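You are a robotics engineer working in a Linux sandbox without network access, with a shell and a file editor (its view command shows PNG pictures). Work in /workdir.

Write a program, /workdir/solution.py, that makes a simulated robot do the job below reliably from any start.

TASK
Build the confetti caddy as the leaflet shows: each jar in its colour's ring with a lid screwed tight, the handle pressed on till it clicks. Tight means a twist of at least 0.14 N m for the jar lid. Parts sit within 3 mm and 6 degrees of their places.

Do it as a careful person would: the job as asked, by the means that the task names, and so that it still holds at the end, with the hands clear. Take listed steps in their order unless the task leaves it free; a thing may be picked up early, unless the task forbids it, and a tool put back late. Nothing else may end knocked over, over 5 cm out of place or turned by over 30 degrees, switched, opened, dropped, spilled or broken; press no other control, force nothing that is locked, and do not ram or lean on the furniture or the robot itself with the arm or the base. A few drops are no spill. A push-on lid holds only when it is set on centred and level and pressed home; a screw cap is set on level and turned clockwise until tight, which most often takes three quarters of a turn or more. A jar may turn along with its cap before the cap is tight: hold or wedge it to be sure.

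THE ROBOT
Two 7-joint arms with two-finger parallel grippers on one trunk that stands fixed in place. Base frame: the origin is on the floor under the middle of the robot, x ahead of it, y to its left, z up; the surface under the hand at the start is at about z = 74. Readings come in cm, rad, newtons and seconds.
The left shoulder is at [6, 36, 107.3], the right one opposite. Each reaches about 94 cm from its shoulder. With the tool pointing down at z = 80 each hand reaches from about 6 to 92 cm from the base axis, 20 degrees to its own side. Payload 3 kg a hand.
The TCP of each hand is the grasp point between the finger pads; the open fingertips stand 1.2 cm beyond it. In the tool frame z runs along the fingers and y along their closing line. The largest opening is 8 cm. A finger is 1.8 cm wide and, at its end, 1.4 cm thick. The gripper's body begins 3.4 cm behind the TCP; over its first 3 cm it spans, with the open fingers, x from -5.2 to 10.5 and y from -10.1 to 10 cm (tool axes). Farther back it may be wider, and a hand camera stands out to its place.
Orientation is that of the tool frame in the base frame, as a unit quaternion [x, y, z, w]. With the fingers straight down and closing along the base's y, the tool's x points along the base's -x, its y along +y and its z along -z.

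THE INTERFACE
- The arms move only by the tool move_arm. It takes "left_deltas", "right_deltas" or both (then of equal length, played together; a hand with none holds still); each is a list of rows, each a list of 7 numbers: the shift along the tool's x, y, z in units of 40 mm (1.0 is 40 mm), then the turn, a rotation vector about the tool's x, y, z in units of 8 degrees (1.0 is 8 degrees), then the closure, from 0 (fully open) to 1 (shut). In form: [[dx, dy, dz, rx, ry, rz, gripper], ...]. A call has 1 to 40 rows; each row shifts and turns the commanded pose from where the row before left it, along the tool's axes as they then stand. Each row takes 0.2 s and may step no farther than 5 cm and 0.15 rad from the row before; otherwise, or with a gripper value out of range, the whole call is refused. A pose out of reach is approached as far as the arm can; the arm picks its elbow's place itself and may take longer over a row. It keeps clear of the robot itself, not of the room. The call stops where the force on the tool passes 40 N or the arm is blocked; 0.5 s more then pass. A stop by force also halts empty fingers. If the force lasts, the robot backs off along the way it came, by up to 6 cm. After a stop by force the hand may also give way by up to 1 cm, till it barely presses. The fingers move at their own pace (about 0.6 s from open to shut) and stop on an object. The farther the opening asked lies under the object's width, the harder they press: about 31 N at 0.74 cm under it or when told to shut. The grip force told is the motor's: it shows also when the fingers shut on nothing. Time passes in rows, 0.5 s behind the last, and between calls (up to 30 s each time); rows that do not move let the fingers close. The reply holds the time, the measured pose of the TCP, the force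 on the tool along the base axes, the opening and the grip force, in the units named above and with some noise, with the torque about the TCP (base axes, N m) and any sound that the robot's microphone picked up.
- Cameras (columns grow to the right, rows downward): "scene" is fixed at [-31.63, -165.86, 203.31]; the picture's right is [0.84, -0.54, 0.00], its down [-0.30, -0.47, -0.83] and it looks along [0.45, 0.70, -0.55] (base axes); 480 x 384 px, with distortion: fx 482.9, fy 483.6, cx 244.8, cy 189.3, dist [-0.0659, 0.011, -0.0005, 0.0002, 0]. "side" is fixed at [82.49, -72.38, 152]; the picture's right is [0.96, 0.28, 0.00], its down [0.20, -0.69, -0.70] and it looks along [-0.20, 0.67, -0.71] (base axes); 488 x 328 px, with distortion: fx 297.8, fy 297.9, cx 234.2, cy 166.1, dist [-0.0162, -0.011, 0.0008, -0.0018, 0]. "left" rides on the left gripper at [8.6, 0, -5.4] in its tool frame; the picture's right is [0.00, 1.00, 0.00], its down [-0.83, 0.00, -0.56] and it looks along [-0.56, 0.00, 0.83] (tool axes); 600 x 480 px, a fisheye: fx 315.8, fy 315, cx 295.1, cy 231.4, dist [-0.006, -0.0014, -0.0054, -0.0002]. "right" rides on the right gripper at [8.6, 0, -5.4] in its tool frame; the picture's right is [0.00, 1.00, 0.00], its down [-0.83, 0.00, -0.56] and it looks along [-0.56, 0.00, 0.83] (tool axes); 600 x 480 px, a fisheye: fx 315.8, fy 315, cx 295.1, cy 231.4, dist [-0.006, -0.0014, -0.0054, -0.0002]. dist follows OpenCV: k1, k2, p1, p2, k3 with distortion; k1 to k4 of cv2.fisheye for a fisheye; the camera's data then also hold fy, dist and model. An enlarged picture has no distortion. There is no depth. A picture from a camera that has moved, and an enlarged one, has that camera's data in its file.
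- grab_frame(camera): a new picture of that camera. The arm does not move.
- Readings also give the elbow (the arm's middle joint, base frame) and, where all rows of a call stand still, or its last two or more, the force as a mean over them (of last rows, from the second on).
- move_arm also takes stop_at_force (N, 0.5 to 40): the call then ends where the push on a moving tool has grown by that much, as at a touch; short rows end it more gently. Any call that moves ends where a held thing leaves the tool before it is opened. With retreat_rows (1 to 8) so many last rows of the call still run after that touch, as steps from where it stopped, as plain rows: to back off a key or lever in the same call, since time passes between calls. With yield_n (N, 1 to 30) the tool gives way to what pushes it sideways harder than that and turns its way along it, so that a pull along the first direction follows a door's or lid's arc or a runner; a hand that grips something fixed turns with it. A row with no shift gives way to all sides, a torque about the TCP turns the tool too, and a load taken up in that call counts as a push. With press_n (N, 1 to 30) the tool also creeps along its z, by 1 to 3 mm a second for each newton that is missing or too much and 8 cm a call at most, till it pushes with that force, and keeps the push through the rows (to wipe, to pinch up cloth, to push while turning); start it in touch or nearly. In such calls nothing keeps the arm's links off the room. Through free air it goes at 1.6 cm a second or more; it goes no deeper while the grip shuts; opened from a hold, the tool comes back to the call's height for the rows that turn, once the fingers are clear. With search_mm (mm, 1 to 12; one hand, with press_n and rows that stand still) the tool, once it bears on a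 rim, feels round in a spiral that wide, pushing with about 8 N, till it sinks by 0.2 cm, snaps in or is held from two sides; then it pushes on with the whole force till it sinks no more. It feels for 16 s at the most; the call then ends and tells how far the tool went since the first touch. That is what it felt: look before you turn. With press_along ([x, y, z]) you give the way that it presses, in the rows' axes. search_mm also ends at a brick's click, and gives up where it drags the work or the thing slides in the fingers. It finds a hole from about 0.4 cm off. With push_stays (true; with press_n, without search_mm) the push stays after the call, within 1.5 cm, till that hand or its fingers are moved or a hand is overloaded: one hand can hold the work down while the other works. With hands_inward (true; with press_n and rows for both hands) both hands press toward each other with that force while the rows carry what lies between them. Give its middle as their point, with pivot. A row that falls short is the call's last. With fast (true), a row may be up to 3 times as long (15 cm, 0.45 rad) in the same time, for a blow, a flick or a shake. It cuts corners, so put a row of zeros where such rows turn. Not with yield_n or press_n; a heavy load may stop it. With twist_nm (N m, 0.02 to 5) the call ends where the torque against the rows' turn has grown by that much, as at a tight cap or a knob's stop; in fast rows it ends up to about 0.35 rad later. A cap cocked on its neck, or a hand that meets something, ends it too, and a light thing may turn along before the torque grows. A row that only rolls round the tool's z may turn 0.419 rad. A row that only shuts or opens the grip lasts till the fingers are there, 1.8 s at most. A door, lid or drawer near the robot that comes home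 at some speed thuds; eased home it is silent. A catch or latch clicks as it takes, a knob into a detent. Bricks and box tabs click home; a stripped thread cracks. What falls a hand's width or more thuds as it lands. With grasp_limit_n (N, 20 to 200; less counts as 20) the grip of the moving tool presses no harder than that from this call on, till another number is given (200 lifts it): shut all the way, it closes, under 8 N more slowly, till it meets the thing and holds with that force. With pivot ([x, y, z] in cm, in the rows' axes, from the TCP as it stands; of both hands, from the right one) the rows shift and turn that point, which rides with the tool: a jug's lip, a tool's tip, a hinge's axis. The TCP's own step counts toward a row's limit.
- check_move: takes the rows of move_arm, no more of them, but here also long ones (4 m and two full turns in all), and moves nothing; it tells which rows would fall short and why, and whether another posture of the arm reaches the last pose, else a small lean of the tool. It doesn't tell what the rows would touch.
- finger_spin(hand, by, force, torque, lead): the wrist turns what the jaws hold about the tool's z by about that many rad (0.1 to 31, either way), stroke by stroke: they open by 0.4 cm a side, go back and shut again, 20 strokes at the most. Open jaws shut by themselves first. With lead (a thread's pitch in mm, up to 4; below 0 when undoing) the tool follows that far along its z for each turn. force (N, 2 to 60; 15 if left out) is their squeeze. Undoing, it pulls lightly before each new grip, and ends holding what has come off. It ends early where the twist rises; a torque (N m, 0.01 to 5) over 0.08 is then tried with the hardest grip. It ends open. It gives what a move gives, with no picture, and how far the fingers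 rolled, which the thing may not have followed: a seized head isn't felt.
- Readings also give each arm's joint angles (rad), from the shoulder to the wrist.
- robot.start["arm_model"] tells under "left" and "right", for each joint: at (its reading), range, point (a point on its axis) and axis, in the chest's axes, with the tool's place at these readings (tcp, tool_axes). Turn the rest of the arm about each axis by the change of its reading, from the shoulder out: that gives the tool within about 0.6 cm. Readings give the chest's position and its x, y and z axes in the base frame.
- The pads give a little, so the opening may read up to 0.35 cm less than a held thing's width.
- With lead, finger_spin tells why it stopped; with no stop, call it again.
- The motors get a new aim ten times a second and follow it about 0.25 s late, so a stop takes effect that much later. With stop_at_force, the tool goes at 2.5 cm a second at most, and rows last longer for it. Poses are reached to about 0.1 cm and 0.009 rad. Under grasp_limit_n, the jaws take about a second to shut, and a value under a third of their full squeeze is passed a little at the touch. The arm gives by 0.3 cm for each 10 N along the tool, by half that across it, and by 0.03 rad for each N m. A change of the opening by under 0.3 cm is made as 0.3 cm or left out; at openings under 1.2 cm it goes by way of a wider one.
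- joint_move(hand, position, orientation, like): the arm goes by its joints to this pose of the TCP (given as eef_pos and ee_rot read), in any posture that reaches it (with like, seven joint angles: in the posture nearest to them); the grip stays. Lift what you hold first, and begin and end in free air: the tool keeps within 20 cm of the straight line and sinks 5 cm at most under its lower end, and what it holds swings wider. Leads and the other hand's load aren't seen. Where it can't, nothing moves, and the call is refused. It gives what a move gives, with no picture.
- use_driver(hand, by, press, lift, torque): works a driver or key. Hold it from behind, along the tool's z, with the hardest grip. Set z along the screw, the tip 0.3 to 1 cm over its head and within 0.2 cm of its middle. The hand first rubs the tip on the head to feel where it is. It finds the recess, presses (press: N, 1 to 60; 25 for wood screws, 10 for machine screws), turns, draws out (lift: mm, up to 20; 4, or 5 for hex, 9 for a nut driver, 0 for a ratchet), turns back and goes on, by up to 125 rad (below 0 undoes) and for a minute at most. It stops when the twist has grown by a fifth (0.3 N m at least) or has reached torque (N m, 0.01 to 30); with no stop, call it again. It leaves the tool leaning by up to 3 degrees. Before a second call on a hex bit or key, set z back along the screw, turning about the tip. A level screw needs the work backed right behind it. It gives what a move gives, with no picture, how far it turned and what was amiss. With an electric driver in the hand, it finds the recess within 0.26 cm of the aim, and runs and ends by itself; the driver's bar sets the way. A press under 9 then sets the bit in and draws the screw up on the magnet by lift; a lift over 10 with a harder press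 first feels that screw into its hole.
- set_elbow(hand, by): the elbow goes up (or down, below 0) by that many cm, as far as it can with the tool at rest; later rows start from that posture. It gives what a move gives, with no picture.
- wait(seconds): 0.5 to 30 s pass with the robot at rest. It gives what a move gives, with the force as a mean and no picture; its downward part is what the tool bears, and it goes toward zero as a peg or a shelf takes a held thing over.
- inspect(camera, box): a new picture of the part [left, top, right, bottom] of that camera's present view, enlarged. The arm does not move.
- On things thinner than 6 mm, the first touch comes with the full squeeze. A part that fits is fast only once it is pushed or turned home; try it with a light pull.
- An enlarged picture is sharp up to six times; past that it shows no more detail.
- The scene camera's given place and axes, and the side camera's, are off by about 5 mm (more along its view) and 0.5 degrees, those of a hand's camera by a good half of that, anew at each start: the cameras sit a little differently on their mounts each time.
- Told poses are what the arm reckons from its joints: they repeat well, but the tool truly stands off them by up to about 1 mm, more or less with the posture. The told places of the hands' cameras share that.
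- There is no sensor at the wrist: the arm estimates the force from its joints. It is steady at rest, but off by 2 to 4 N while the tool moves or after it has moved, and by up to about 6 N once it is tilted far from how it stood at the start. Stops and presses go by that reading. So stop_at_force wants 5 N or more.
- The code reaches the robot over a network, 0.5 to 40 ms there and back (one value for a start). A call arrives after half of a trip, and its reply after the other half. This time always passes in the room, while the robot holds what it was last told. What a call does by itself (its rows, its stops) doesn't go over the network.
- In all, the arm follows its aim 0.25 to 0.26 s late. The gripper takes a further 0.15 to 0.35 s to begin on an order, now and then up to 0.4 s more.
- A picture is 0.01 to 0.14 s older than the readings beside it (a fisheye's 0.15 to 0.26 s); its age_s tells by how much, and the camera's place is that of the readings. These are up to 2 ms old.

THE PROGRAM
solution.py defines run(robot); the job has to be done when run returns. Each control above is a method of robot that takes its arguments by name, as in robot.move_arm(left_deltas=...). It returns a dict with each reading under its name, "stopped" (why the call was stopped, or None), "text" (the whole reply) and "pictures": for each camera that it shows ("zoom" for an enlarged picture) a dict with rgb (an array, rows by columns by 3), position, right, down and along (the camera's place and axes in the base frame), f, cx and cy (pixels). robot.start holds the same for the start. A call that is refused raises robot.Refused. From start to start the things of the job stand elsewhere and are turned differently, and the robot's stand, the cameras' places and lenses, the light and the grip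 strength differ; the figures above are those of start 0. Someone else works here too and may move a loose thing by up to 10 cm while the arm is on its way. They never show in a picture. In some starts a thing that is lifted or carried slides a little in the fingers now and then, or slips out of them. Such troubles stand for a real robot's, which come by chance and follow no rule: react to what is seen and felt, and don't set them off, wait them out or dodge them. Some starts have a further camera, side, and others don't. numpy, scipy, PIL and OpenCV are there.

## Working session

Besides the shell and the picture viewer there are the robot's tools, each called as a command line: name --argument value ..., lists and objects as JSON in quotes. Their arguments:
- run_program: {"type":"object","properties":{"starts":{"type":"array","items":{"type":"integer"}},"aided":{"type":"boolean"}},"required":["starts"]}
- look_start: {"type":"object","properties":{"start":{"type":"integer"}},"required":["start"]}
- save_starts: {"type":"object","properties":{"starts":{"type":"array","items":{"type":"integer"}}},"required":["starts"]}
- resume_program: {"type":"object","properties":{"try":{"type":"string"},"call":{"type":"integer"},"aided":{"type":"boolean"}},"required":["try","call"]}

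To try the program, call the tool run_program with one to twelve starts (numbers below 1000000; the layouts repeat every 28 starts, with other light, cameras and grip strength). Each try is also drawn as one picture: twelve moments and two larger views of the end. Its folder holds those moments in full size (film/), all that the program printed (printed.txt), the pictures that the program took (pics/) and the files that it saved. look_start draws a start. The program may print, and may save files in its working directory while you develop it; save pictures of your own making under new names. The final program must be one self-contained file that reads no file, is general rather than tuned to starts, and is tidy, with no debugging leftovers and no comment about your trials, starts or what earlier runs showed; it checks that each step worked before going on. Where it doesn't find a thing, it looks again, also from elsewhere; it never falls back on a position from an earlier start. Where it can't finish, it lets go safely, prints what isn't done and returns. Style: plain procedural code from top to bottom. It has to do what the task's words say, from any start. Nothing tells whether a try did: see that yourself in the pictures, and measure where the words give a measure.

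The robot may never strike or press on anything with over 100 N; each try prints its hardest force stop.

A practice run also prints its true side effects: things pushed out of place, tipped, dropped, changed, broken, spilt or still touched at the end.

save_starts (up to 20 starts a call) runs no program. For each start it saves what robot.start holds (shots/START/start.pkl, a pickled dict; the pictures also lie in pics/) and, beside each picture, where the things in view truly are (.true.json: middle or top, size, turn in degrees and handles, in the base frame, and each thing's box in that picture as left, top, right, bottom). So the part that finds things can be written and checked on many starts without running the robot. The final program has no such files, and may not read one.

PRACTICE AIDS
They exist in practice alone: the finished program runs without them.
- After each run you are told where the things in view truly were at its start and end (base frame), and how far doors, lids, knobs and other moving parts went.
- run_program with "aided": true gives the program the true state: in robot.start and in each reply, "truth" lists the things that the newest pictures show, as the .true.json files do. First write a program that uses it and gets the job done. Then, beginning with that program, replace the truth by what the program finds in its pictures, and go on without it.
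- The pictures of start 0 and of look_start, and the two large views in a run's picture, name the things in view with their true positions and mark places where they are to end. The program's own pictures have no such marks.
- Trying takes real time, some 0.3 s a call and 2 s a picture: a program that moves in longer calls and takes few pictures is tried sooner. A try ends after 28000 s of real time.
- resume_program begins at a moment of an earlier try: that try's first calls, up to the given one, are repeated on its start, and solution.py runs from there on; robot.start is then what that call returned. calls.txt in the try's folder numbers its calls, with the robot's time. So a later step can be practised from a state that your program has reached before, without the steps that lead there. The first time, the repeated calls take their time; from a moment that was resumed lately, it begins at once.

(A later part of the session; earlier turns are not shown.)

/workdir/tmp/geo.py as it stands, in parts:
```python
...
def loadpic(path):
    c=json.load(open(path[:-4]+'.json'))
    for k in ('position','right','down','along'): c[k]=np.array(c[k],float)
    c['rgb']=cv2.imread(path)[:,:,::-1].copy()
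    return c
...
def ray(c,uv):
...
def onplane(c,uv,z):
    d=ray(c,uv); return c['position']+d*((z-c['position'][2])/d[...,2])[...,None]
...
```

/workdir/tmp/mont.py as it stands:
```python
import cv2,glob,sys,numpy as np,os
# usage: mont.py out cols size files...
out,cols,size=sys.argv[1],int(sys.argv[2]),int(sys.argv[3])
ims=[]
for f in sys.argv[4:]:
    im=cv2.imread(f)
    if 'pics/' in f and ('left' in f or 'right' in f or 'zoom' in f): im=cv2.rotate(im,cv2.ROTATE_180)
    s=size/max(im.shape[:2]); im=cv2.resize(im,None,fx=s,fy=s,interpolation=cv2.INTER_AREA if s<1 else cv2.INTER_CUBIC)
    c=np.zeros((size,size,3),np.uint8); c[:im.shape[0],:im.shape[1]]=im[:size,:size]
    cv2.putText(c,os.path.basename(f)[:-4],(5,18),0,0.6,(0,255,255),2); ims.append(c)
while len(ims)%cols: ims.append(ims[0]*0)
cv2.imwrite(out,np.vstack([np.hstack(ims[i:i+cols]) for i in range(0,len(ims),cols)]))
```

View /workdir/tmp/a.png

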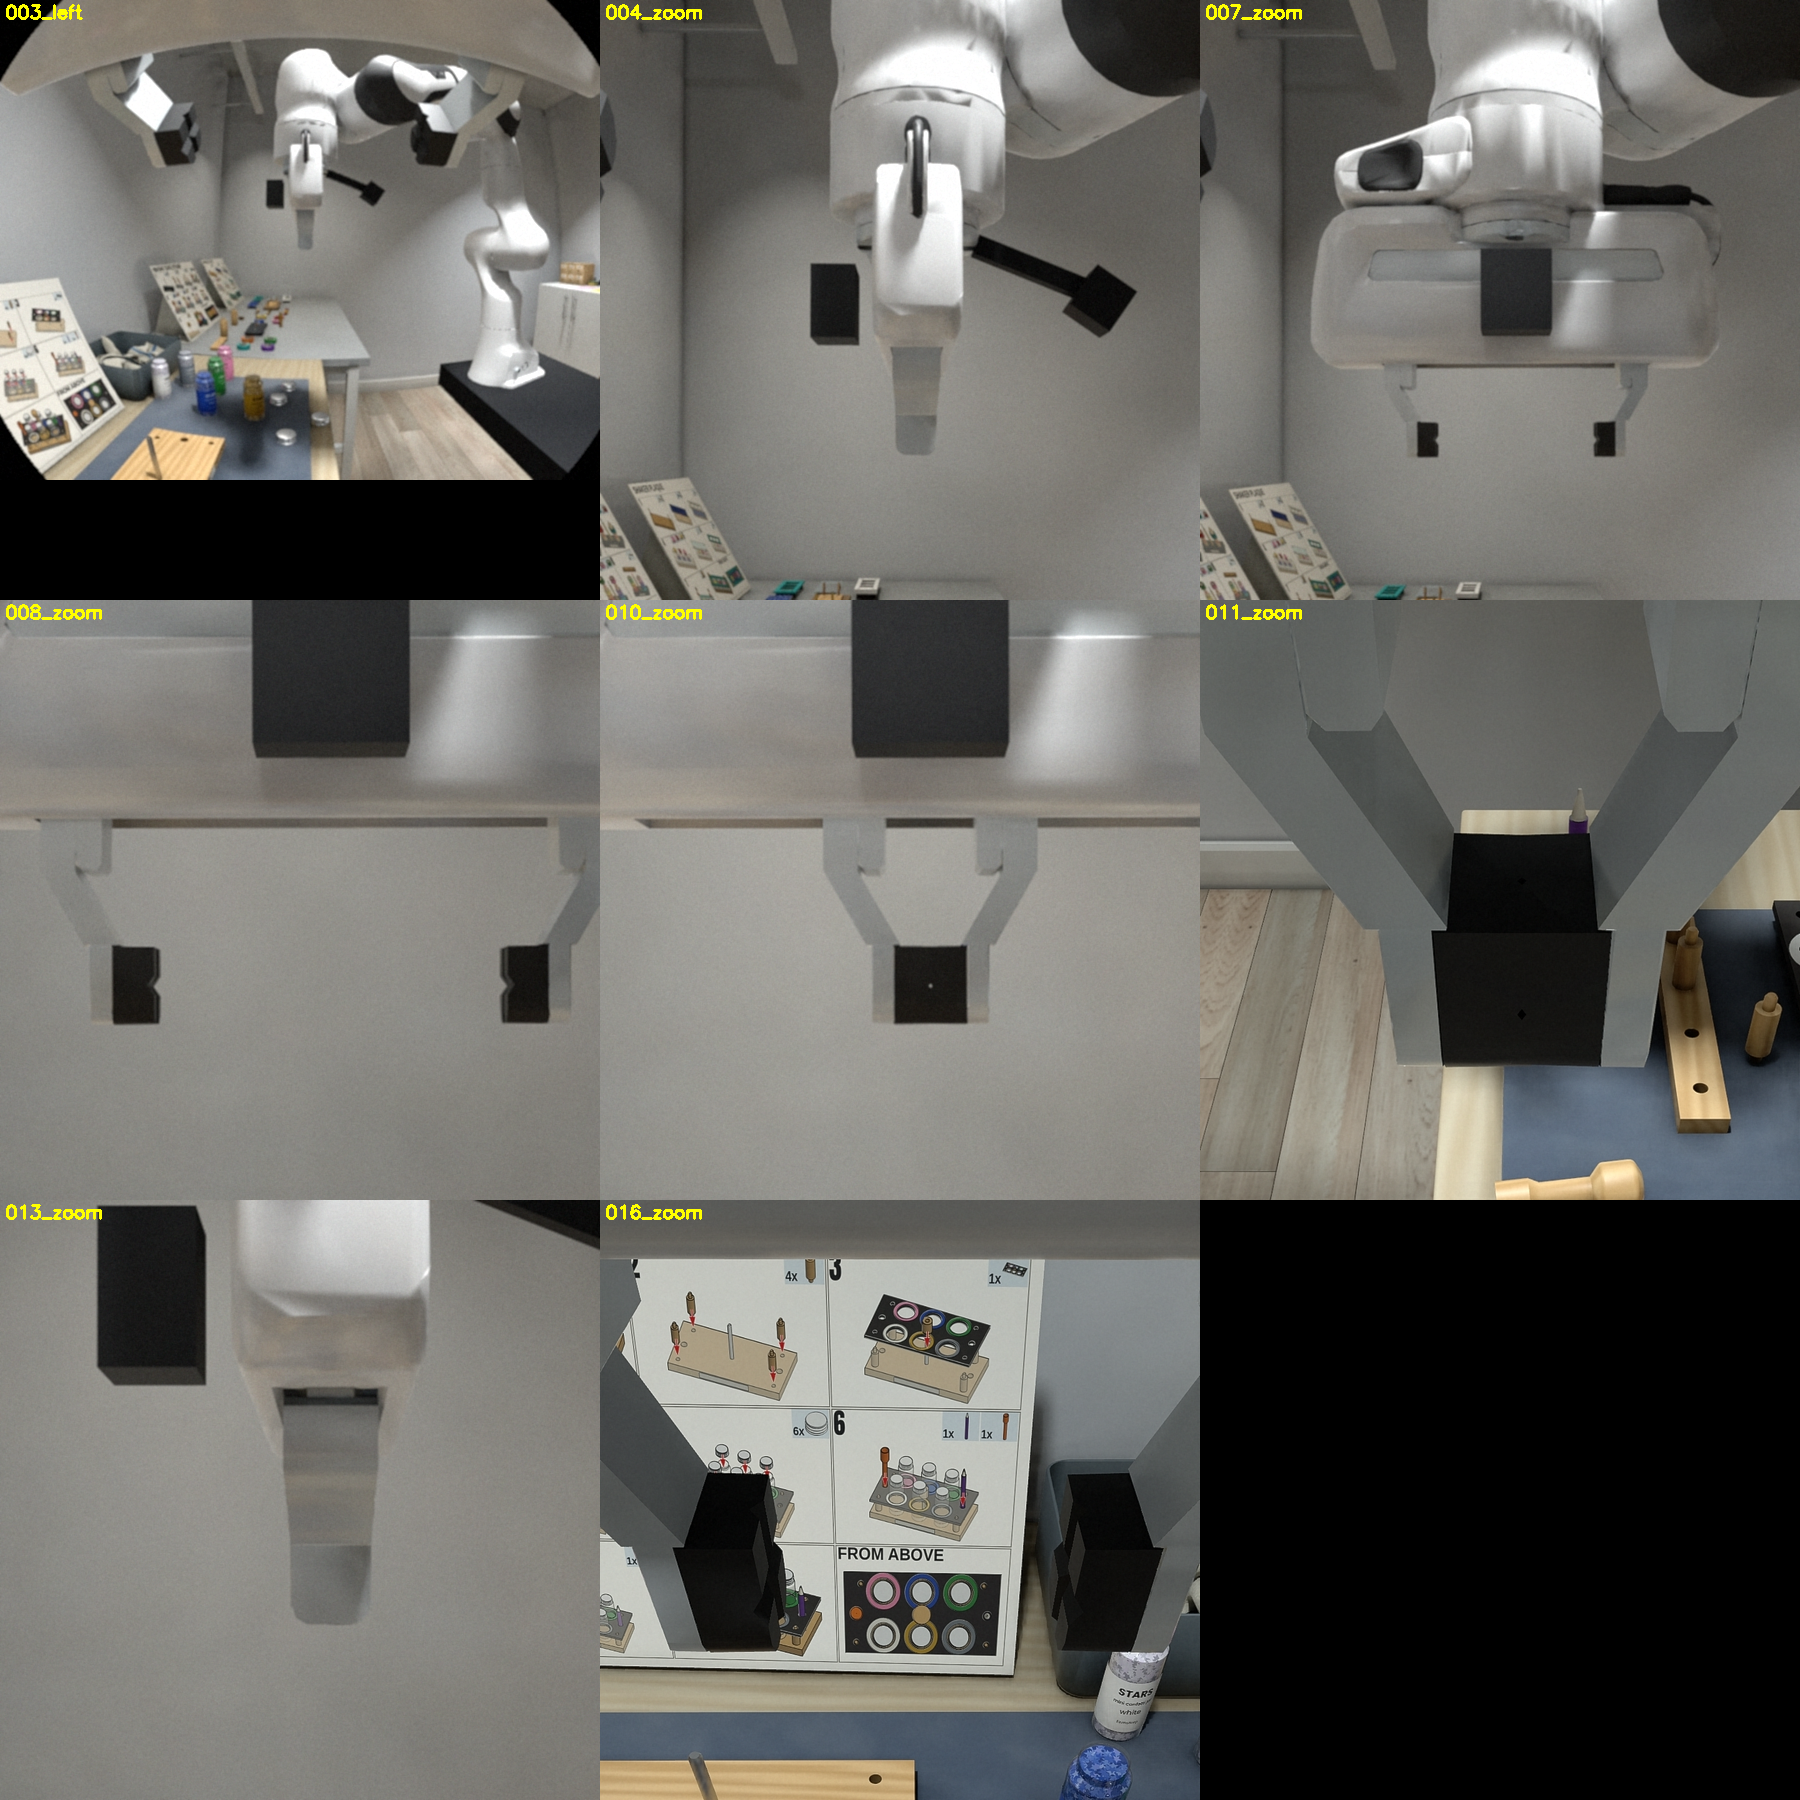

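```bash
cd /workdir; cat > tmp/me.py <<'E'
import sys; sys.path.insert(0,'tmp')
from geo import *
def bp(c,u,v,y):
    d=ray(c,np.array([599-u,599-v],float)); P=c['position']+d*(y-c['position'][1])/d[1]
    return np.round([P[0]-55.0,108-P[2]],2)
c=loadpic('runs/005_start0/pics/004_zoom.png'); print(c['f'])
print('side view: (-toolx, toolz)')
for n,u,v,y in [('box',210,264,-10.5),('box',210,344,-10.5),('box',258,344,-13.5),('cam',500,337,-10.8),('cam',537,293,-10.8),('cam',500,263,-10.8),('cam',468,296,-10.8),('stalk',372,255,-12),('stalk',470,300,-12),('wrist',232,210,-12),('wrist',404,212,-12),('flange',258,245,-12),('body',274,300,-3),('body',362,300,-3),('bodybot',278,340,-3),('tip',295,455,-7),('tip',335,455,-7),('link6',500,145,-12),('link6',560,140,-12)]:
    print(n,bp(c,u,v,y))
c=loadpic('runs/005_start0/pics/007_zoom.png')
print('front view')
for n,u,v,y in [('body',111,340,-12),('body',520,340,-12),('bodybot',135,367,-12),('bodytop',135,210,-12),('box',280,250,-6.8),('box',352,334,-6.8),('tip',208,457,-11),('tip',238,457,-11),('tip',394,457,-11),('tip',424,457,-11),('padtop',238,422,-11),('knuckle',185,385,-11),('btn',136,150,-9),('btn',136,200,-9)]:
    print(n,bp(c,u,v,y))
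c=loadpic('runs/005_start0/pics/010_zoom.png')
for n,u,v,y in [('tip',273,424,-11.1),('tip',389,424,-11.1),('pad',294,346,-11.1),('pad',367,346,-11.1),('groove',330,386,-12),('knuck',224,270,-11),('knuck',437,270,-11),('inner',285,272,-11),('inner',376,272,-11),('body',224,218,-11)]:
    print(n,bp(c,u,v,y))
c=loadpic('runs/005_start0/pics/013_zoom.png')
for n,u,v,y in [('tip',292,410,-10.6),('tip',370,410,-10.6),('tip',330,424,-10.6),('top',283,207,-9.5),('top',380,207,-9.5)]:
    print(n,bp(c,u,v,y))
E
python3 tmp/me.py
cat > solution.py <<'E'
import numpy as np, json
from scipy.spatial.transform import Rotation as Rot
CAMP=np.array([8.6,0,-5.4]); a=np.radians(34.2)
CAMR=np.array([[0,1,0],[-np.cos(a),0,-np.sin(a)],[-np.sin(a),0,np.cos(a)]]).T
def lookpose(eye,at,down):
    z=np.array(at,float)-eye; z/=np.linalg.norm(z)
    y=np.array(down,float); y-=z*(y@z); y/=np.linalg.norm(y)
    C=np.stack([np.cross(y,z),y,z],1); R=C@CAMR.T
    return (np.array(eye)-R@CAMP).tolist(),Rot.from_matrix(R).as_quat().tolist()
def jm(robot,h,p,q):
    try:
        r=robot.joint_move(hand=h,position=p,orientation=q); print(h,r[h+'_eef_pos'],r[h+'_ee_rot'],r[h+'_joint angles'],r['stopped'])
    except robot.Refused as e: print('refused',h,p,e)
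def project(c,P):
    P=np.asarray(P,float)-c['position']
    x,y,z=P@c['right'],P@c['down'],P@c['along']
    r=np.hypot(x,y)+1e-12; t=np.arctan2(r,z); k=c['dist']
    td=t*(1+k[0]*t**2+k[1]*t**4+k[2]*t**6+k[3]*t**8)
    return np.array([c['f']*x/r*td+c['cx'],c['fy']*y/r*td+c['cy']])
def zoom(robot,h,c,P,rad):
    u,v=project(c,P); s=max(50,316*rad/np.linalg.norm(np.array(P)-c['position']))
    box=[int(max(0,u-s)),int(max(0,v-s)),int(min(600,u+s)),int(min(480,v+s))]
    try: robot.inspect(camera=h,box=box)
    except robot.Refused as e: print(e)
def view(robot,h,eye,at,down,things):
    p,q=lookpose(eye,at,down); jm(robot,h,p,q)
    c=robot.grab_frame(camera=h)['pictures'][h]
    for P,rad in things: zoom(robot,h,c,P,rad)
def run(robot):
    view(robot,'left',[35,30,96],[62,30,82],[0,0,1],[([58.6,35.5,80],7),([55.7,28.5,77.2],3),([79.4,30,78],14),([65.9,36,77.5],6),([57.5,15.5,76],6)])
    view(robot,'left',[72,30,105],[82,30,76],[1,0,0],[([79.4,30,77],14),([79.4,38,77],6),([79.4,30,77],6),([79.4,22,77],6),([65.9,31,77],11)])
    view(robot,'left',[58,45,88],[79,30,82],[0,0,1],[([79.4,30,77],14),([79.4,30,78],4)])
    jm(robot,'left',[55,35,105],[0,1,0,0])
    view(robot,'right',[66,-2,105],[76,-2,76],[1,0,0],[([74,-1.5,76],14),([74,7,76],6),([74,-10,76],6)])
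    view(robot,'right',[40,-15,92],[70,-15,84],[0,0,1],[([74,-1.5,78],14),([74,-1.5,80],6),([64.4,-23,79.2],5.5),([60.4,-29.8,75.5],2.5),([57.5,15.5,76],6)])
    view(robot,'right',[58,-25,100],[66,-25,76],[1,0,0],[([64.4,-23,83],3),([60.4,-29.8,75.5],2.5),([73.7,-22.8,79.2],5),([81.9,-34.4,79.2],5)])
E
```

```text
840.9
side view: (-toolx, toolz)
box [ 5.12 -8.04]
box [ 5.11 -4.18]
box [ 3.   -4.57]
cam [-8.95 -4.63]
cam [-10.73  -6.78]
cam [-8.93 -8.22]
cam [-7.38 -6.61]
stalk [-2.79 -8.86]
stalk [-7.7  -6.63]
wrist [  4.23 -11.07]
wrist [ -4.38 -11.02]
flange [ 2.92 -9.33]
body [ 1.65 -4.99]
body [-1.81 -5.  ]
bodybot [ 1.48 -3.41]
tip [0.89 1.13]
tip [-0.87  1.12]
link6 [ -9.16 -14.39]
link6 [-12.15 -14.65]
front view
body [10.24 -4.79]
body [-10.23  -4.74]
bodybot [ 9.04 -3.43]
bodytop [  9.03 -11.3 ]
box [ 1.55 -8.01]
box [-1.6  -4.32]
tip [5.27 1.08]
tip [3.8  1.08]
tip [-3.82  1.1 ]
tip [-5.28  1.1 ]
padtop [ 3.8  -0.63]
knuckle [ 6.38 -2.44]
btn [  8.33 -13.22]
btn [  8.34 -10.89]
tip [1.29 1.08]
tip [-1.29  1.09]
pad [ 0.82 -0.66]
pad [-0.81 -0.65]
groove [0.02 0.22]
knuck [ 2.37 -2.35]
knuck [-2.37 -2.33]
inner [ 1.01 -2.3 ]
inner [-1.01 -2.29]
body [ 2.37 -3.5 ]
tip [0.86 0.77]
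tip [-0.86  0.78]
tip [0.02 1.08]
top [ 1.02 -3.57]
top [-1.06 -3.57]
```

run_program --starts '[0]'

```text
start 0: the program ran to its end; ended at 20 s after 37 calls; force stops 0; side effects: none; picture: runs/006_start0/film.png
truly, at the start (base frame, cm): wooden pillar middle [65.9, 38.8, 77.5], turned -90.0 degrees; wooden pillar middle [65.9, 33.6, 77.5], turned -90.0 degrees; wooden pillar middle [70.0, 27.2, 77.2], turned -11.0 degrees; wooden pillar middle [55.7, 28.5, 77.2], turned -165.0 degrees; well plate middle [79.4, 30.0, 77.4], turned -90.0 degrees; white confetti jar middle [85.3, -27.4, 79.2], turned 1.0 degrees; gold confetti jar middle [64.4, -23.0, 79.2], turned 134.0 degrees; silver confetti jar middle [81.9, -34.4, 79.2], turned 155.0 degrees; pink confetti jar middle [74.0, -40.2, 79.2], turned 82.0 degrees; blue confetti jar middle [73.7, -22.8, 79.2], turned -34.0 degrees; green confetti jar middle [74.0, -31.9, 79.2], turned -22.0 degrees; confetti scoop middle [58.6, 32.5, 80.0], turned -90.0 degrees; picker pen middle [58.6, 38.5, 80.4], turned -90.0 degrees; jar lid middle [52.0, -22.9, 74.7], turned -107.0 degrees; jar lid middle [60.4, -29.8, 75.5], turned -172.0 degrees; jar lid middle [58.6, -36.9, 75.5], turned 90.0 degrees
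truly, at the end (base frame, cm): wooden pillar middle [65.9, 38.8, 77.5], turned -90.0 degrees; wooden pillar middle [65.9, 33.6, 77.5], turned -90.0 degrees; wooden pillar middle [70.0, 27.2, 77.2], turned -11.0 degrees; wooden pillar middle [55.7, 28.5, 77.2], turned -165.0 degrees; well plate middle [79.4, 30.0, 77.4], turned -90.0 degrees; white confetti jar middle [85.3, -27.4, 79.2], turned 1.0 degrees; gold confetti jar middle [64.4, -23.0, 79.2], turned 134.0 degrees; silver confetti jar middle [81.9, -34.4, 79.2], turned 155.0 degrees; pink confetti jar middle [74.0, -40.2, 79.2], turned 82.0 degrees; blue confetti jar middle [73.7, -22.8, 79.2], turned -34.0 degrees; green confetti jar middle [74.0, -31.9, 79.2], turned -22.0 degrees; confetti scoop middle [58.6, 32.5, 80.0], turned -90.0 degrees; picker pen middle [58.6, 38.5, 80.4], turned -90.0 degrees; jar lid middle [52.0, -22.9, 74.7], turned -107.0 degrees; jar lid middle [60.4, -29.8, 75.5], turned -172.0 degrees; jar lid middle [58.6, -36.9, 75.5], turned 90.0 degrees
left [45.12, 30.04, 95.31] [-0.001, 0.969, 0.002, 0.247] [-0.592, -0.487, 1.063, 2.88, 1.274, 0.188, -0.71] None
left [78.96, 30.05, 97.57] [-0.001, 0.991, 0.002, -0.131] [0.257, 1.014, -0.422, 0.749, 0.349, 1.693, -0.028] None
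left [66.07, 39.2, 89.88] [0.285, 0.886, -0.114, 0.347] [-0.066, 0.328, -0.007, 2.192, 1.562, 0.456, -2.108] None
left [55.02, 35.0, 104.97] [-0.003, 1.0, 0.002, 0.0] [-0.335, -0.155, 0.347, 2.295, 0.058, 0.995, -0.019] None
refused right [72.88665619030702, -2.0, 97.5371609613696] it found no way there; nothing moved
right [50.05, -15.03, 93.51] [-0.003, 0.937, 0.0, 0.349] [-1.114, -0.496, 1.588, 2.759, -0.374, -0.269, 1.026] None
right [64.8, -25.03, 92.49] [-0.001, 0.991, 0.002, -0.137] [0.012, 0.468, 0.18, 1.772, -0.03, 1.176, 0.197] None
```

```bash
cd /workdir; ls runs/006_start0/pics/*zoom.png | wc -l; python3 tmp/mont.py tmp/a.png 3 600 $(ls runs/006_start0/pics/*zoom.png | head -12); python3 tmp/mont.py tmp/b.png 3 600 $(ls runs/006_start0/pics/*zoom.png | tail -9)
```

```text
24
```

View /workdir/tmp/a.png

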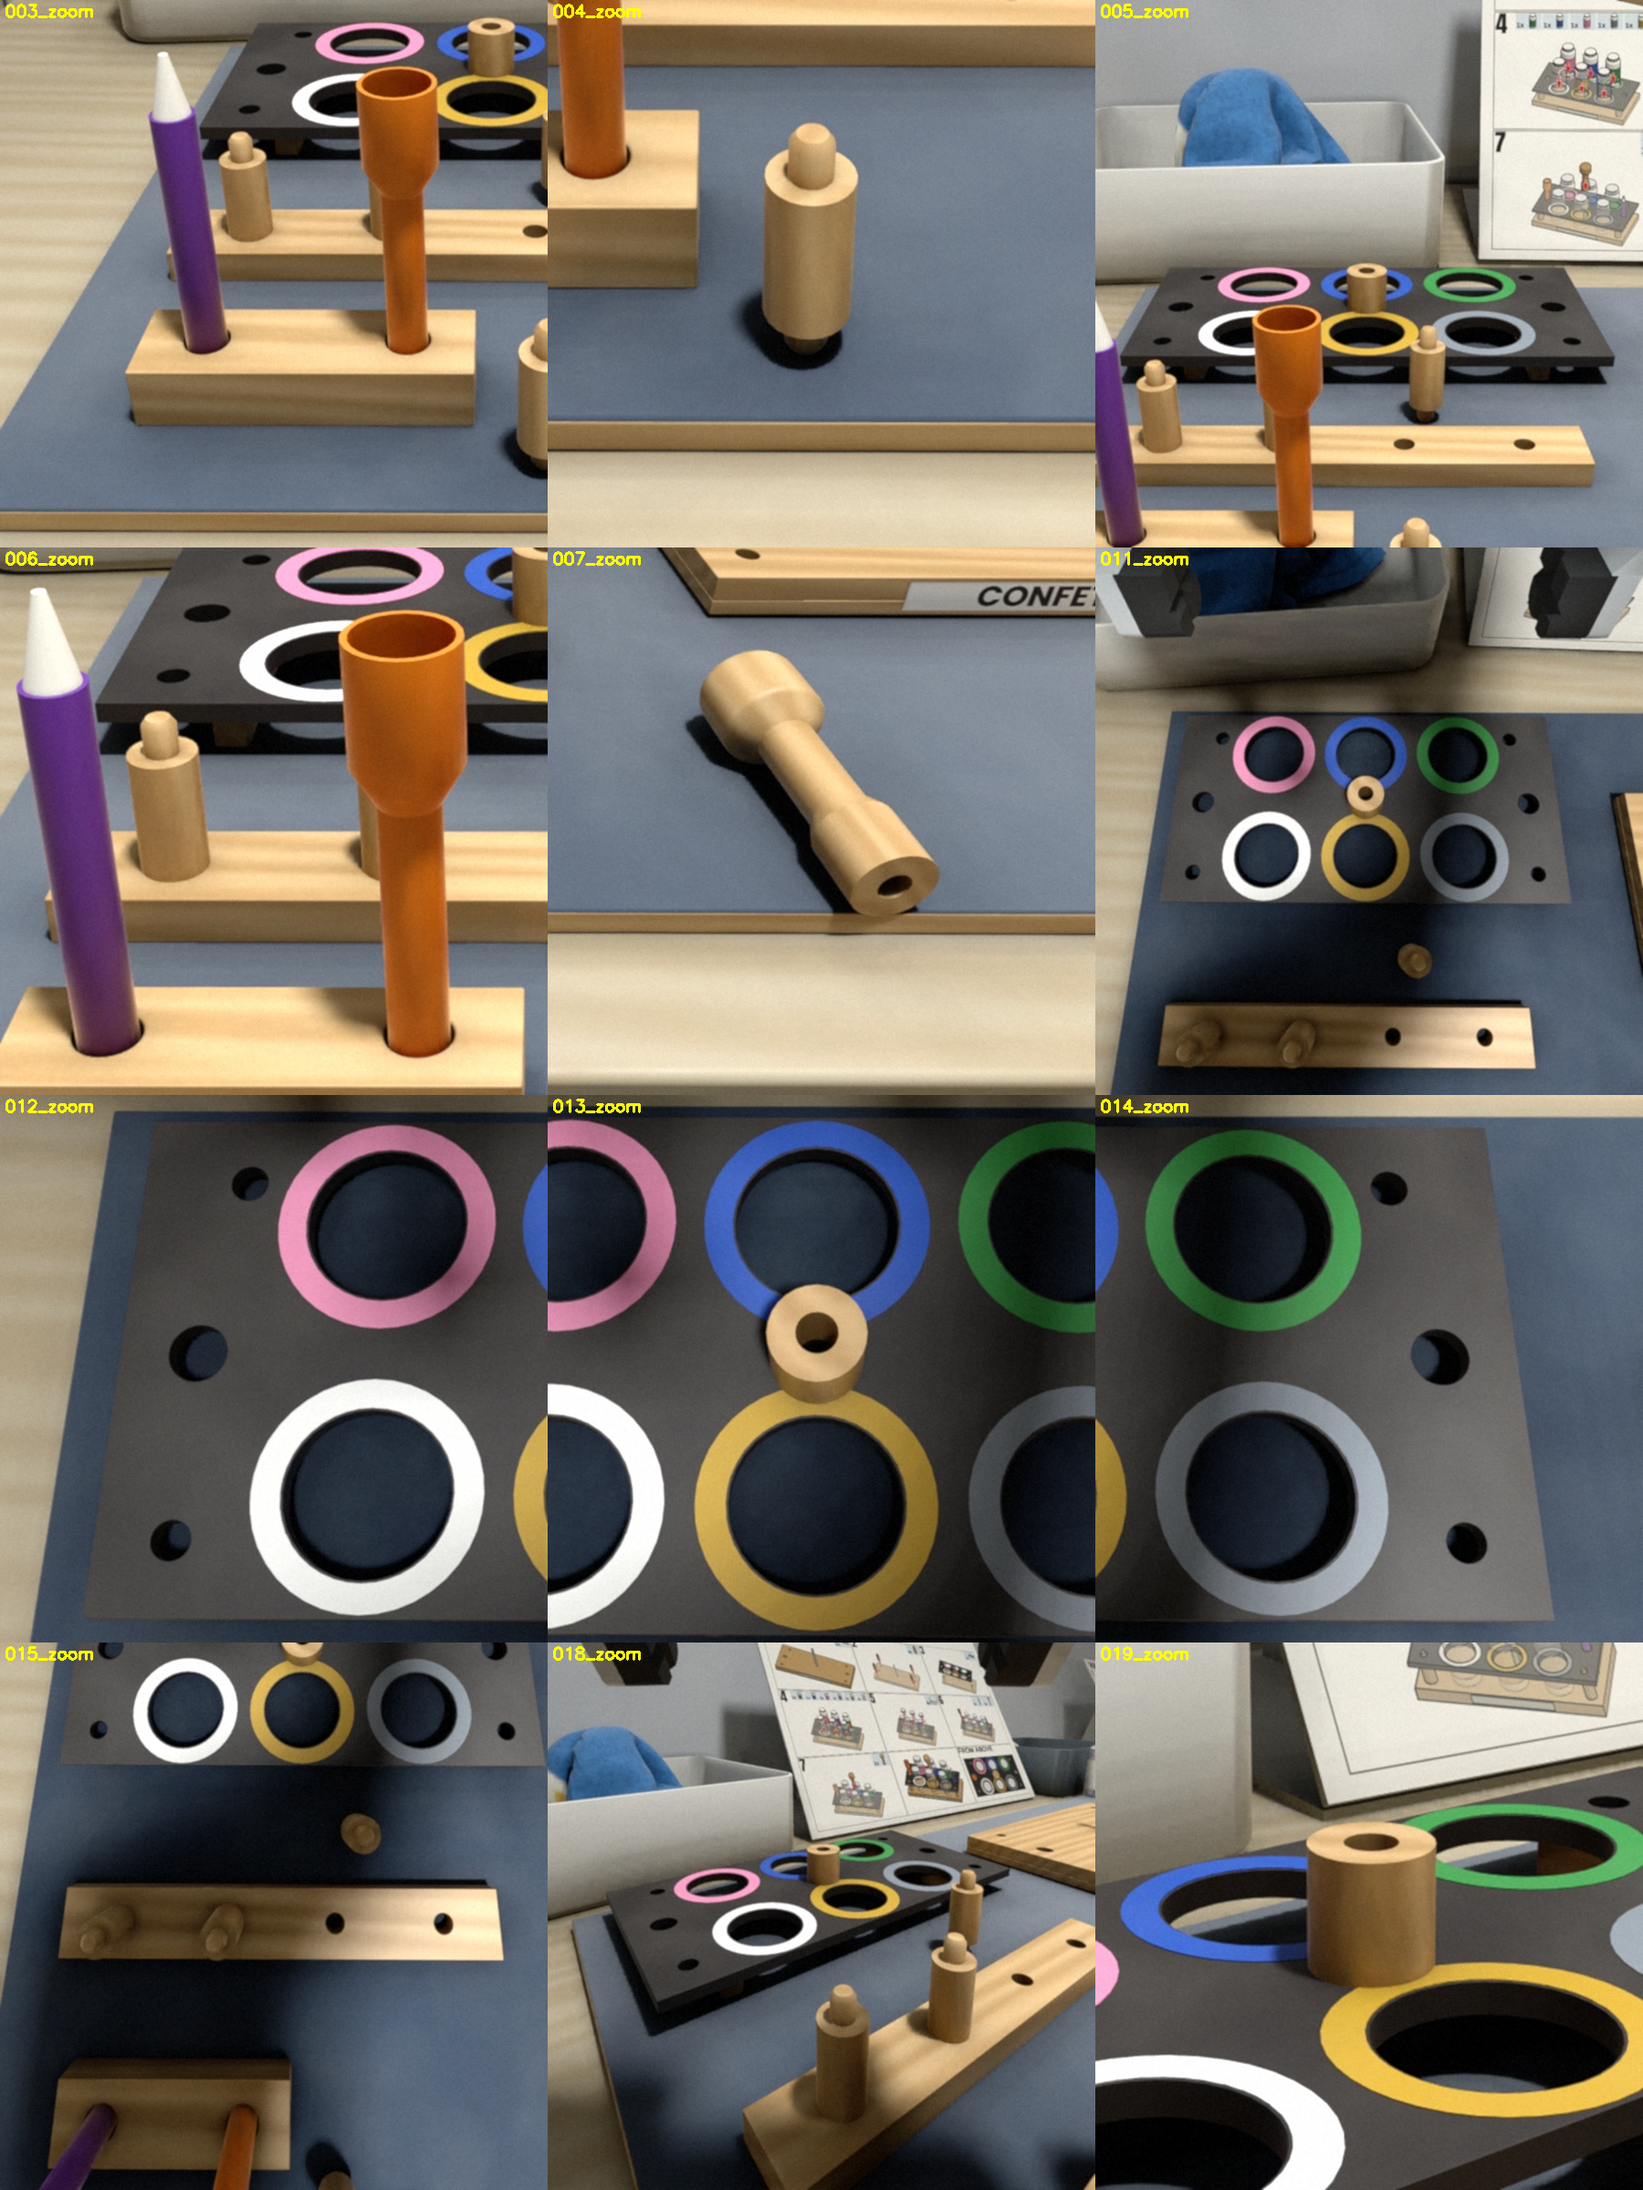

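View /workdir/tmp/b.png

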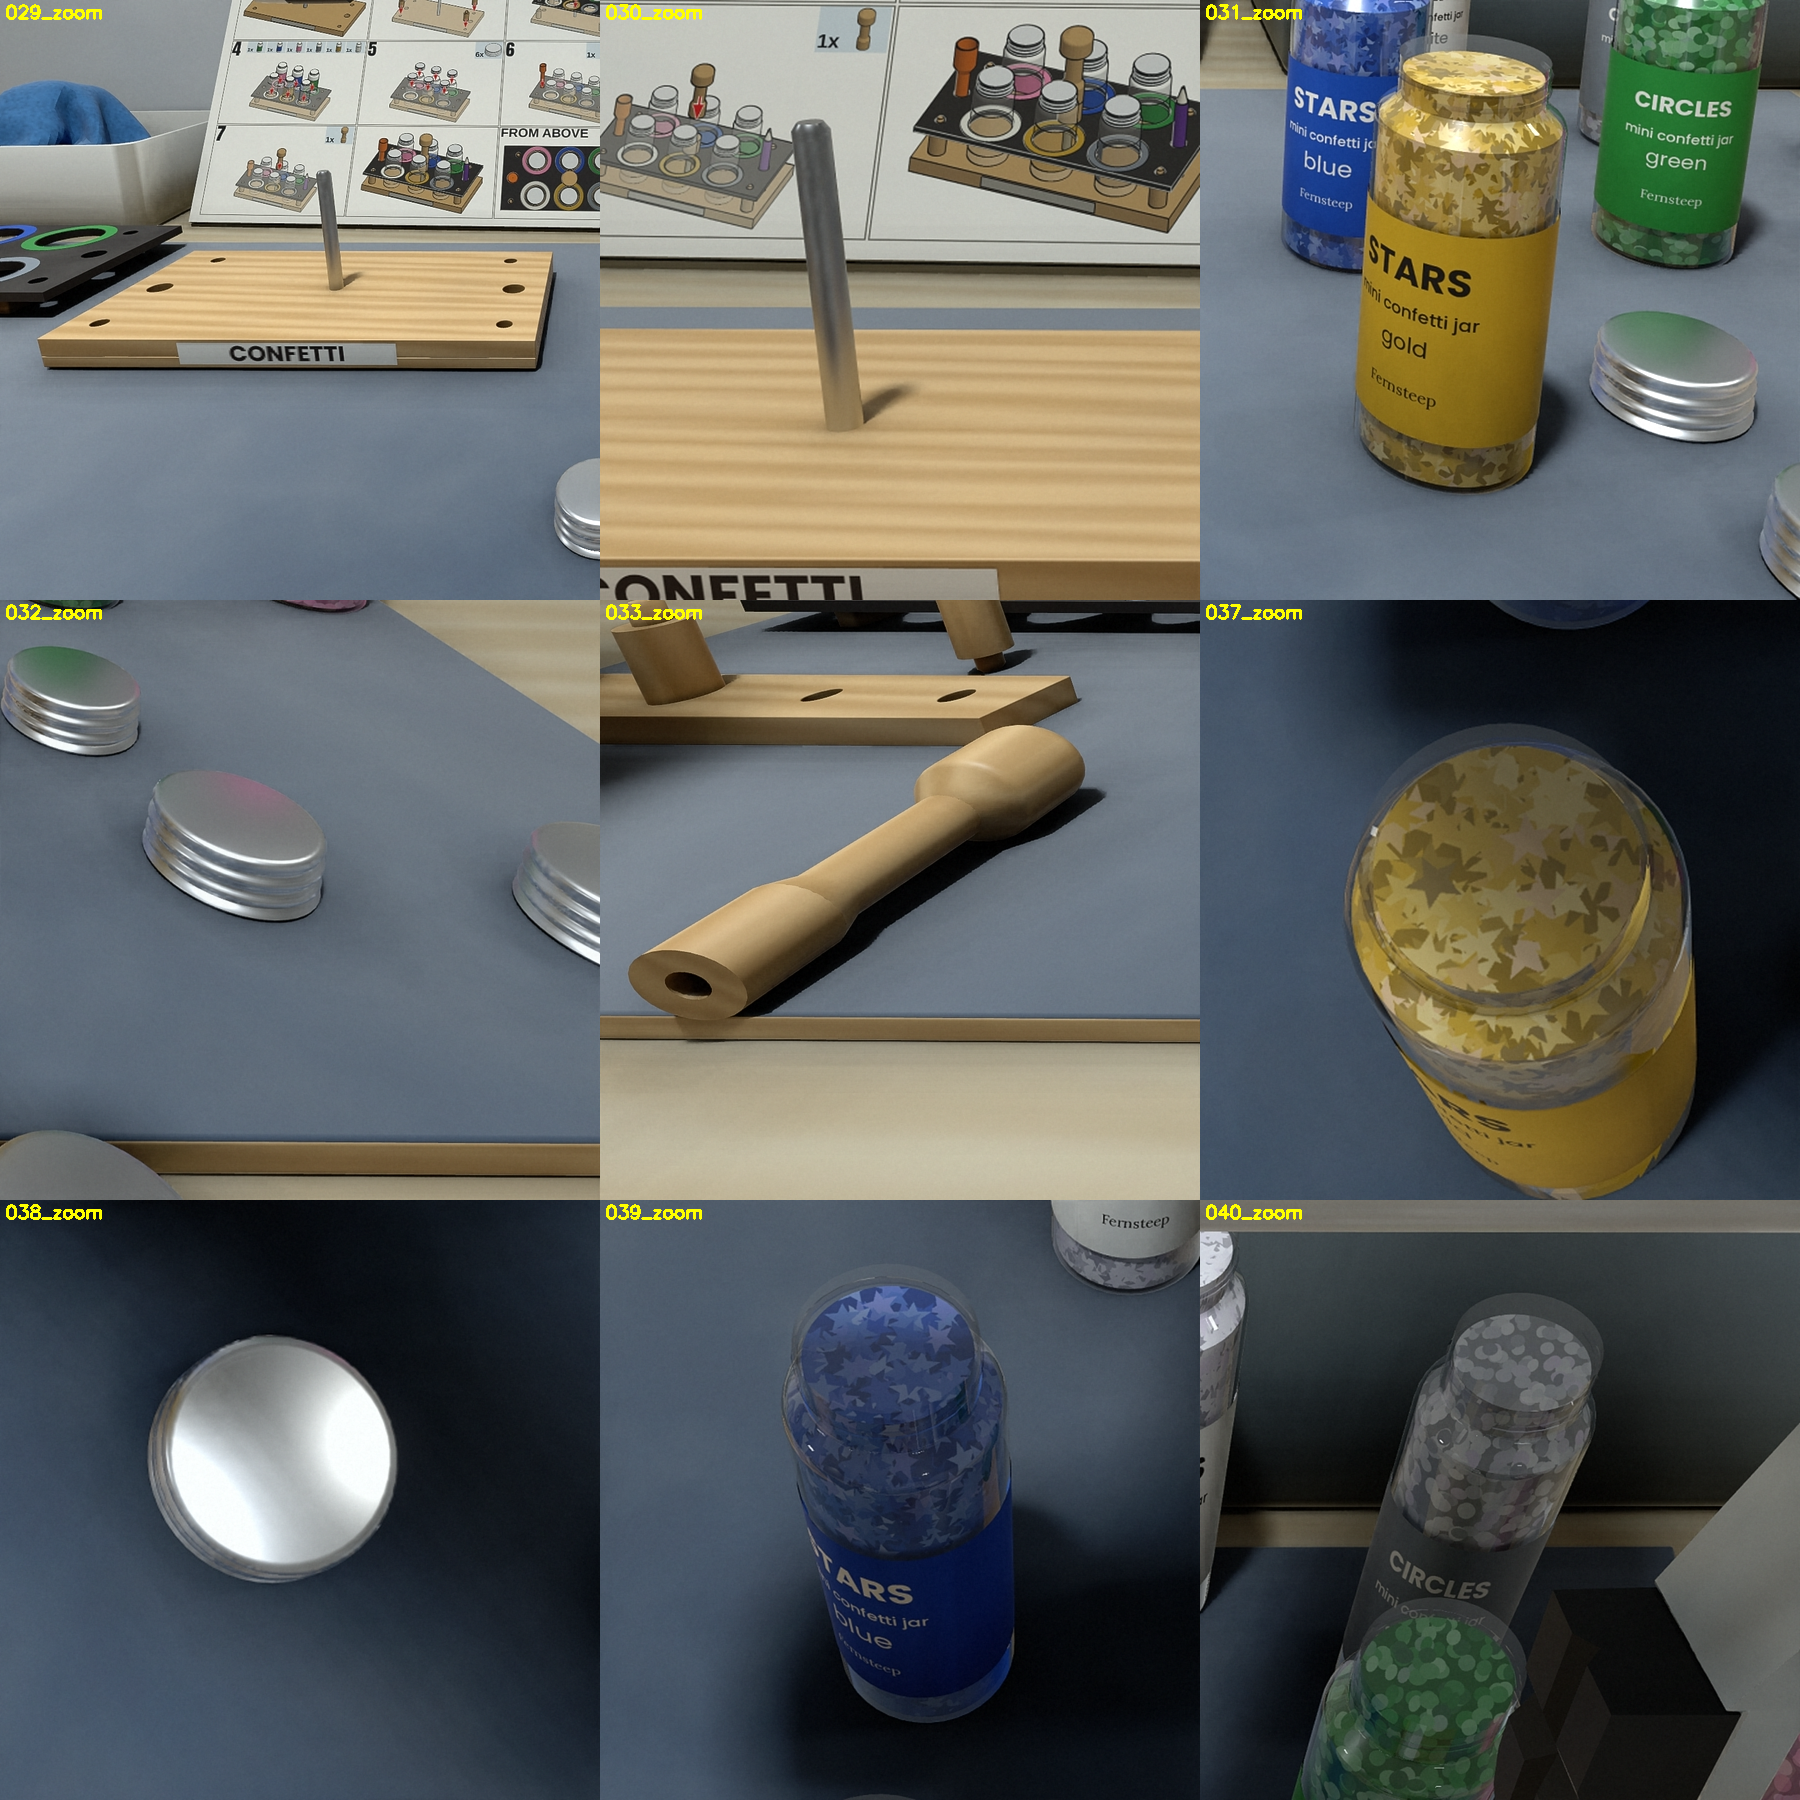

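```bash
cd /workdir
cat > tmp/me.py <<'E'
import sys; sys.path.insert(0,'tmp')
from geo import *
from scipy.optimize import least_squares
from scipy.ndimage import map_coordinates,gaussian_filter
def circ(c,P,r,span=0.15):
    P=np.array(P,float); im=gaussian_filter(c['rgb'].astype(float),(1,1,0))
    for it in range(5):
        a=np.linspace(0,2*np.pi,90,endpoint=False); D=np.stack([np.cos(a),np.sin(a),0*a],1)
        s=np.linspace(-span,span,61)
        uv=project(c,P+D[:,None]*(r+s)[None,:,None])
        pr=np.stack([map_coordinates(im[...,k],[uv[...,1],uv[...,0]],order=1,mode='nearest') for k in range(3)],-1)
        g=np.linalg.norm(np.gradient(pr,axis=1),axis=2); k=g.argmax(1)
        pts=P+D*(r+s[k])[:,None]
        o=least_squares(lambda x:np.hypot(pts[:,0]-x[0],pts[:,1]-x[1])-x[2],[P[0],P[1],r],loss='cauchy',f_scale=0.01)
        P[:2]=o.x[:2]; r=o.x[2]; span=max(0.08,span*.7)
    return np.round([P[0],P[1],r,np.median(np.abs(o.fun))],3)
def bp(c,u,v,z,s=600/553): return onplane(c,np.array([599-u*s,599-v*s]),z)
d='runs/006_start0/pics/'
z=76.6
for f,items in [('012',[(390,132,2.9),(390,132,2.05),(370,405,2.9),(370,405,2.05),(252,90,.45),(200,260,.7),(172,449,.45)]),('013',[(272,128,2.9),(272,415,2.9),(272,415,2.05)]),('014',[(160,136,2.9),(178,407,2.9),(296,94,.45),(348,264,.7),(374,452,.45)])]:
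    c=loadpic(d+f+'_zoom.png')
    for u,v,r in items: print(f,circ(c,bp(c,u,v,z),r,.3))
c=loadpic(d+'012_zoom.png'); print(bp(c,155,27,z),bp(c,84,528,z))
c=loadpic(d+'014_zoom.png'); print(bp(c,393,33,z),bp(c,463,530,z))
c=loadpic(d+'013_zoom.png'); print('hub',circ(c,bp(c,272,240,78.8),1.1,.2),circ(c,bp(c,272,240,78.8),.45))
print('base')
for f in ('024','029'):
  try: c=loadpic(d+f+'_zoom.png')
  except: continue
c=loadpic(d+'029_zoom.png')
for zz in (76.2,76.4):
  print(zz,[np.round(bp(c,u,v,zz,1)[:2],2).tolist() for u,v in [(218,260),(160,288),(99,323),(510,261),(513,289),(504,324),(336,288),(38,338),(539,340),(553,252),(182,251)]])
print([np.round(bp(c,u,v,74.8,1)[:2],2).tolist() for u,v in [(46,367),(535,369)]])
c=loadpic(d+'030_zoom.png')
def onx(c,u,v,x,s=1):
    dd=ray(c,np.array([599-u*s,599-v*s])); return np.round(c['position']+dd*(x-c['position'][0])/dd[0],2)
print('post',bp(c,244,425,76.4,1),onx(c,210,123,73.4),onx(c,192,140,73.4),onx(c,230,140,73.4))
c=loadpic(d+'003_zoom.png'); s=600/553
print('pen',[onx(c,u,v,58.6,s).tolist() for u,v in [(164,55),(151,117),(198,115),(186,335),(230,335)]])
print('scoop',[onx(c,u,v,58.6,s).tolist() for u,v in [(360,85),(441,85),(365,165),(442,165),(388,195),(428,195),(392,340),(433,340)]])
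print('stand',[onx(c,u,v,56.9,s).tolist() for u,v in [(127,376),(479,377),(479,428)]],[np.round(bp(c,u,v,76.8),2).tolist() for u,v in [(127,376),(479,377),(479,313)]])
c=loadpic(d+'004_zoom.png')
print('pillar',[onx(c,u,v,55.7,s).tolist() for u,v in [(266,133),(243,145),(291,145),(219,176),(313,176),(217,320),(306,320),(262,352)]])
c=loadpic(d+'005_zoom.png')
print('rack',[np.round(bp(c,u,v,75.8),2).tolist() for u,v in [(311,448),(433,448),(503,468),(492,431)]],[np.round(bp(c,u,v,74.8),2).tolist() for u,v in [(501,488),]])
print('bin',[np.round(bp(c,u,v,74),2).tolist() for u,v in [(335,278),(387,263)]],onx(c,300,170,89,s))
c=loadpic(d+'031_zoom.png')
print('jar',[onx(c,u,v,64.4).tolist() for u,v in [(200,62),(353,62),(199,72),(345,72),(198,105),(348,105),(176,120),(366,125),(165,215),(360,220),(160,410),(340,415),(157,450),(337,455)]])
E
python3 tmp/me.py;  python3 tmp/mont.py tmp/a.png 3 400 runs/006_start0/pics/02[3-6]_zoom.png
```

```text
012 [8.2873e+01 3.6119e+01 2.7230e+00 3.0000e-03]
012 [8.2872e+01 3.6118e+01 2.0120e+00 5.0000e-03]
012 [7.6157e+01 3.6137e+01 2.7240e+00 3.0000e-03]
012 [7.6157e+01 3.6139e+01 2.0160e+00 3.0000e-03]
012 [8.3954e+01 3.9660e+01 4.6300e-01 5.0000e-03]
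012 [7.9519e+01 4.0463e+01 7.0200e-01 3.0000e-03]
012 [7.5078e+01 4.0579e+01 4.6500e-01 3.0000e-03]
013 [8.2861e+01 2.9976e+01 2.7210e+00 5.0000e-03]
013 [7.6145e+01 2.9995e+01 2.7230e+00 3.0000e-03]
013 [7.6145e+01 2.9995e+01 2.0160e+00 5.0000e-03]
014 [8.2803e+01 2.3819e+01 2.7150e+00 3.0000e-03]
014 [7.6100e+01 2.3826e+01 2.7170e+00 3.0000e-03]
014 [8.3871e+01 2.0276e+01 4.6000e-01 3.0000e-03]
014 [7.9440e+01 1.9494e+01 7.0000e-01 5.0000e-03]
014 [7.5004e+01 1.9392e+01 4.6100e-01 4.0000e-03]
[85.67955777 42.33593972 76.6       ] [73.35801407 42.33450498 76.6       ]
[85.57290964 17.61039423 76.6       ] [73.29603308 17.62298032 76.6       ]
hub [7.9499e+01 2.9986e+01 1.0910e+00 3.0000e-03] [7.9499e+01 2.9984e+01 4.5700e-01 3.0000e-03]
base
76.2 [[79.33, 10.86], [74.7, 11.65], [70.15, 11.81], [79.38, -9.12], [74.79, -9.94], [70.26, -10.06], [74.82, 0.91], [68.49, 13.66], [68.54, -12.11], [81.12, -11.93], [81.01, 14.44]]
76.4 [[78.83, 10.53], [74.26, 11.31], [69.77, 11.47], [78.87, -9.19], [74.35, -10.0], [69.88, -10.13], [74.38, 0.71], [68.13, 13.29], [68.18, -12.15], [80.6, -11.97], [80.49, 14.06]]
[[68.04, 13.17], [68.1, -11.92]]
post [74.5671521   0.87384589 76.4       ] [73.4   0.31 83.97] [73.4   0.75 83.59] [ 7.34e+01 -8.00e-02  8.36e+01]
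pen [[58.6, 38.26, 86.06], [58.6, 38.85, 84.33], [58.6, 37.63, 84.39], [58.6, 38.92, 77.32], [58.6, 37.65, 77.32]]
scoop [[58.6, 33.42, 85.23], [58.6, 31.37, 85.23], [58.6, 33.43, 82.92], [58.6, 31.4, 82.92], [58.6, 32.87, 82.01], [58.6, 31.8, 82.01], [58.6, 32.98, 77.15], [58.6, 31.8, 77.15]]
stand [[56.9, 40.09, 77.26], [56.9, 30.45, 77.24], [56.9, 30.46, 75.4]] [[57.44, 40.34, 76.8], [57.41, 30.46, 76.8], [60.34, 30.49, 76.8]]
pillar [[55.7, 28.51, 79.87], [55.7, 28.88, 79.63], [55.7, 28.09, 79.63], [55.7, 29.27, 78.98], [55.7, 27.7, 78.98], [55.7, 29.27, 75.76], [55.7, 27.7, 75.77], [55.7, 28.45, 75.0]]
rack [[66.36, 28.35, 75.8], [66.36, 23.13, 75.8], [64.84, 20.5, 75.8], [67.74, 20.3, 75.8]] [[64.84, 20.46, 74.8]]
bin [[90.56, 25.7, 74.0], [93.44, 21.81, 74.0]] [89.   28.26 81.88]
jar [[64.4, -21.4, 83.62], [64.4, -24.42, 83.64], [64.4, -21.39, 83.41], [64.4, -24.29, 83.43], [64.4, -21.42, 82.72], [64.4, -24.41, 82.73], [64.4, -21.0, 82.4], [64.4, -24.81, 82.31], [64.4, -20.9, 80.32], [64.4, -24.9, 80.23], [64.4, -21.07, 75.77], [64.4, -24.92, 75.67], [64.4, -21.06, 74.79], [64.4, -24.95, 74.69]]
```

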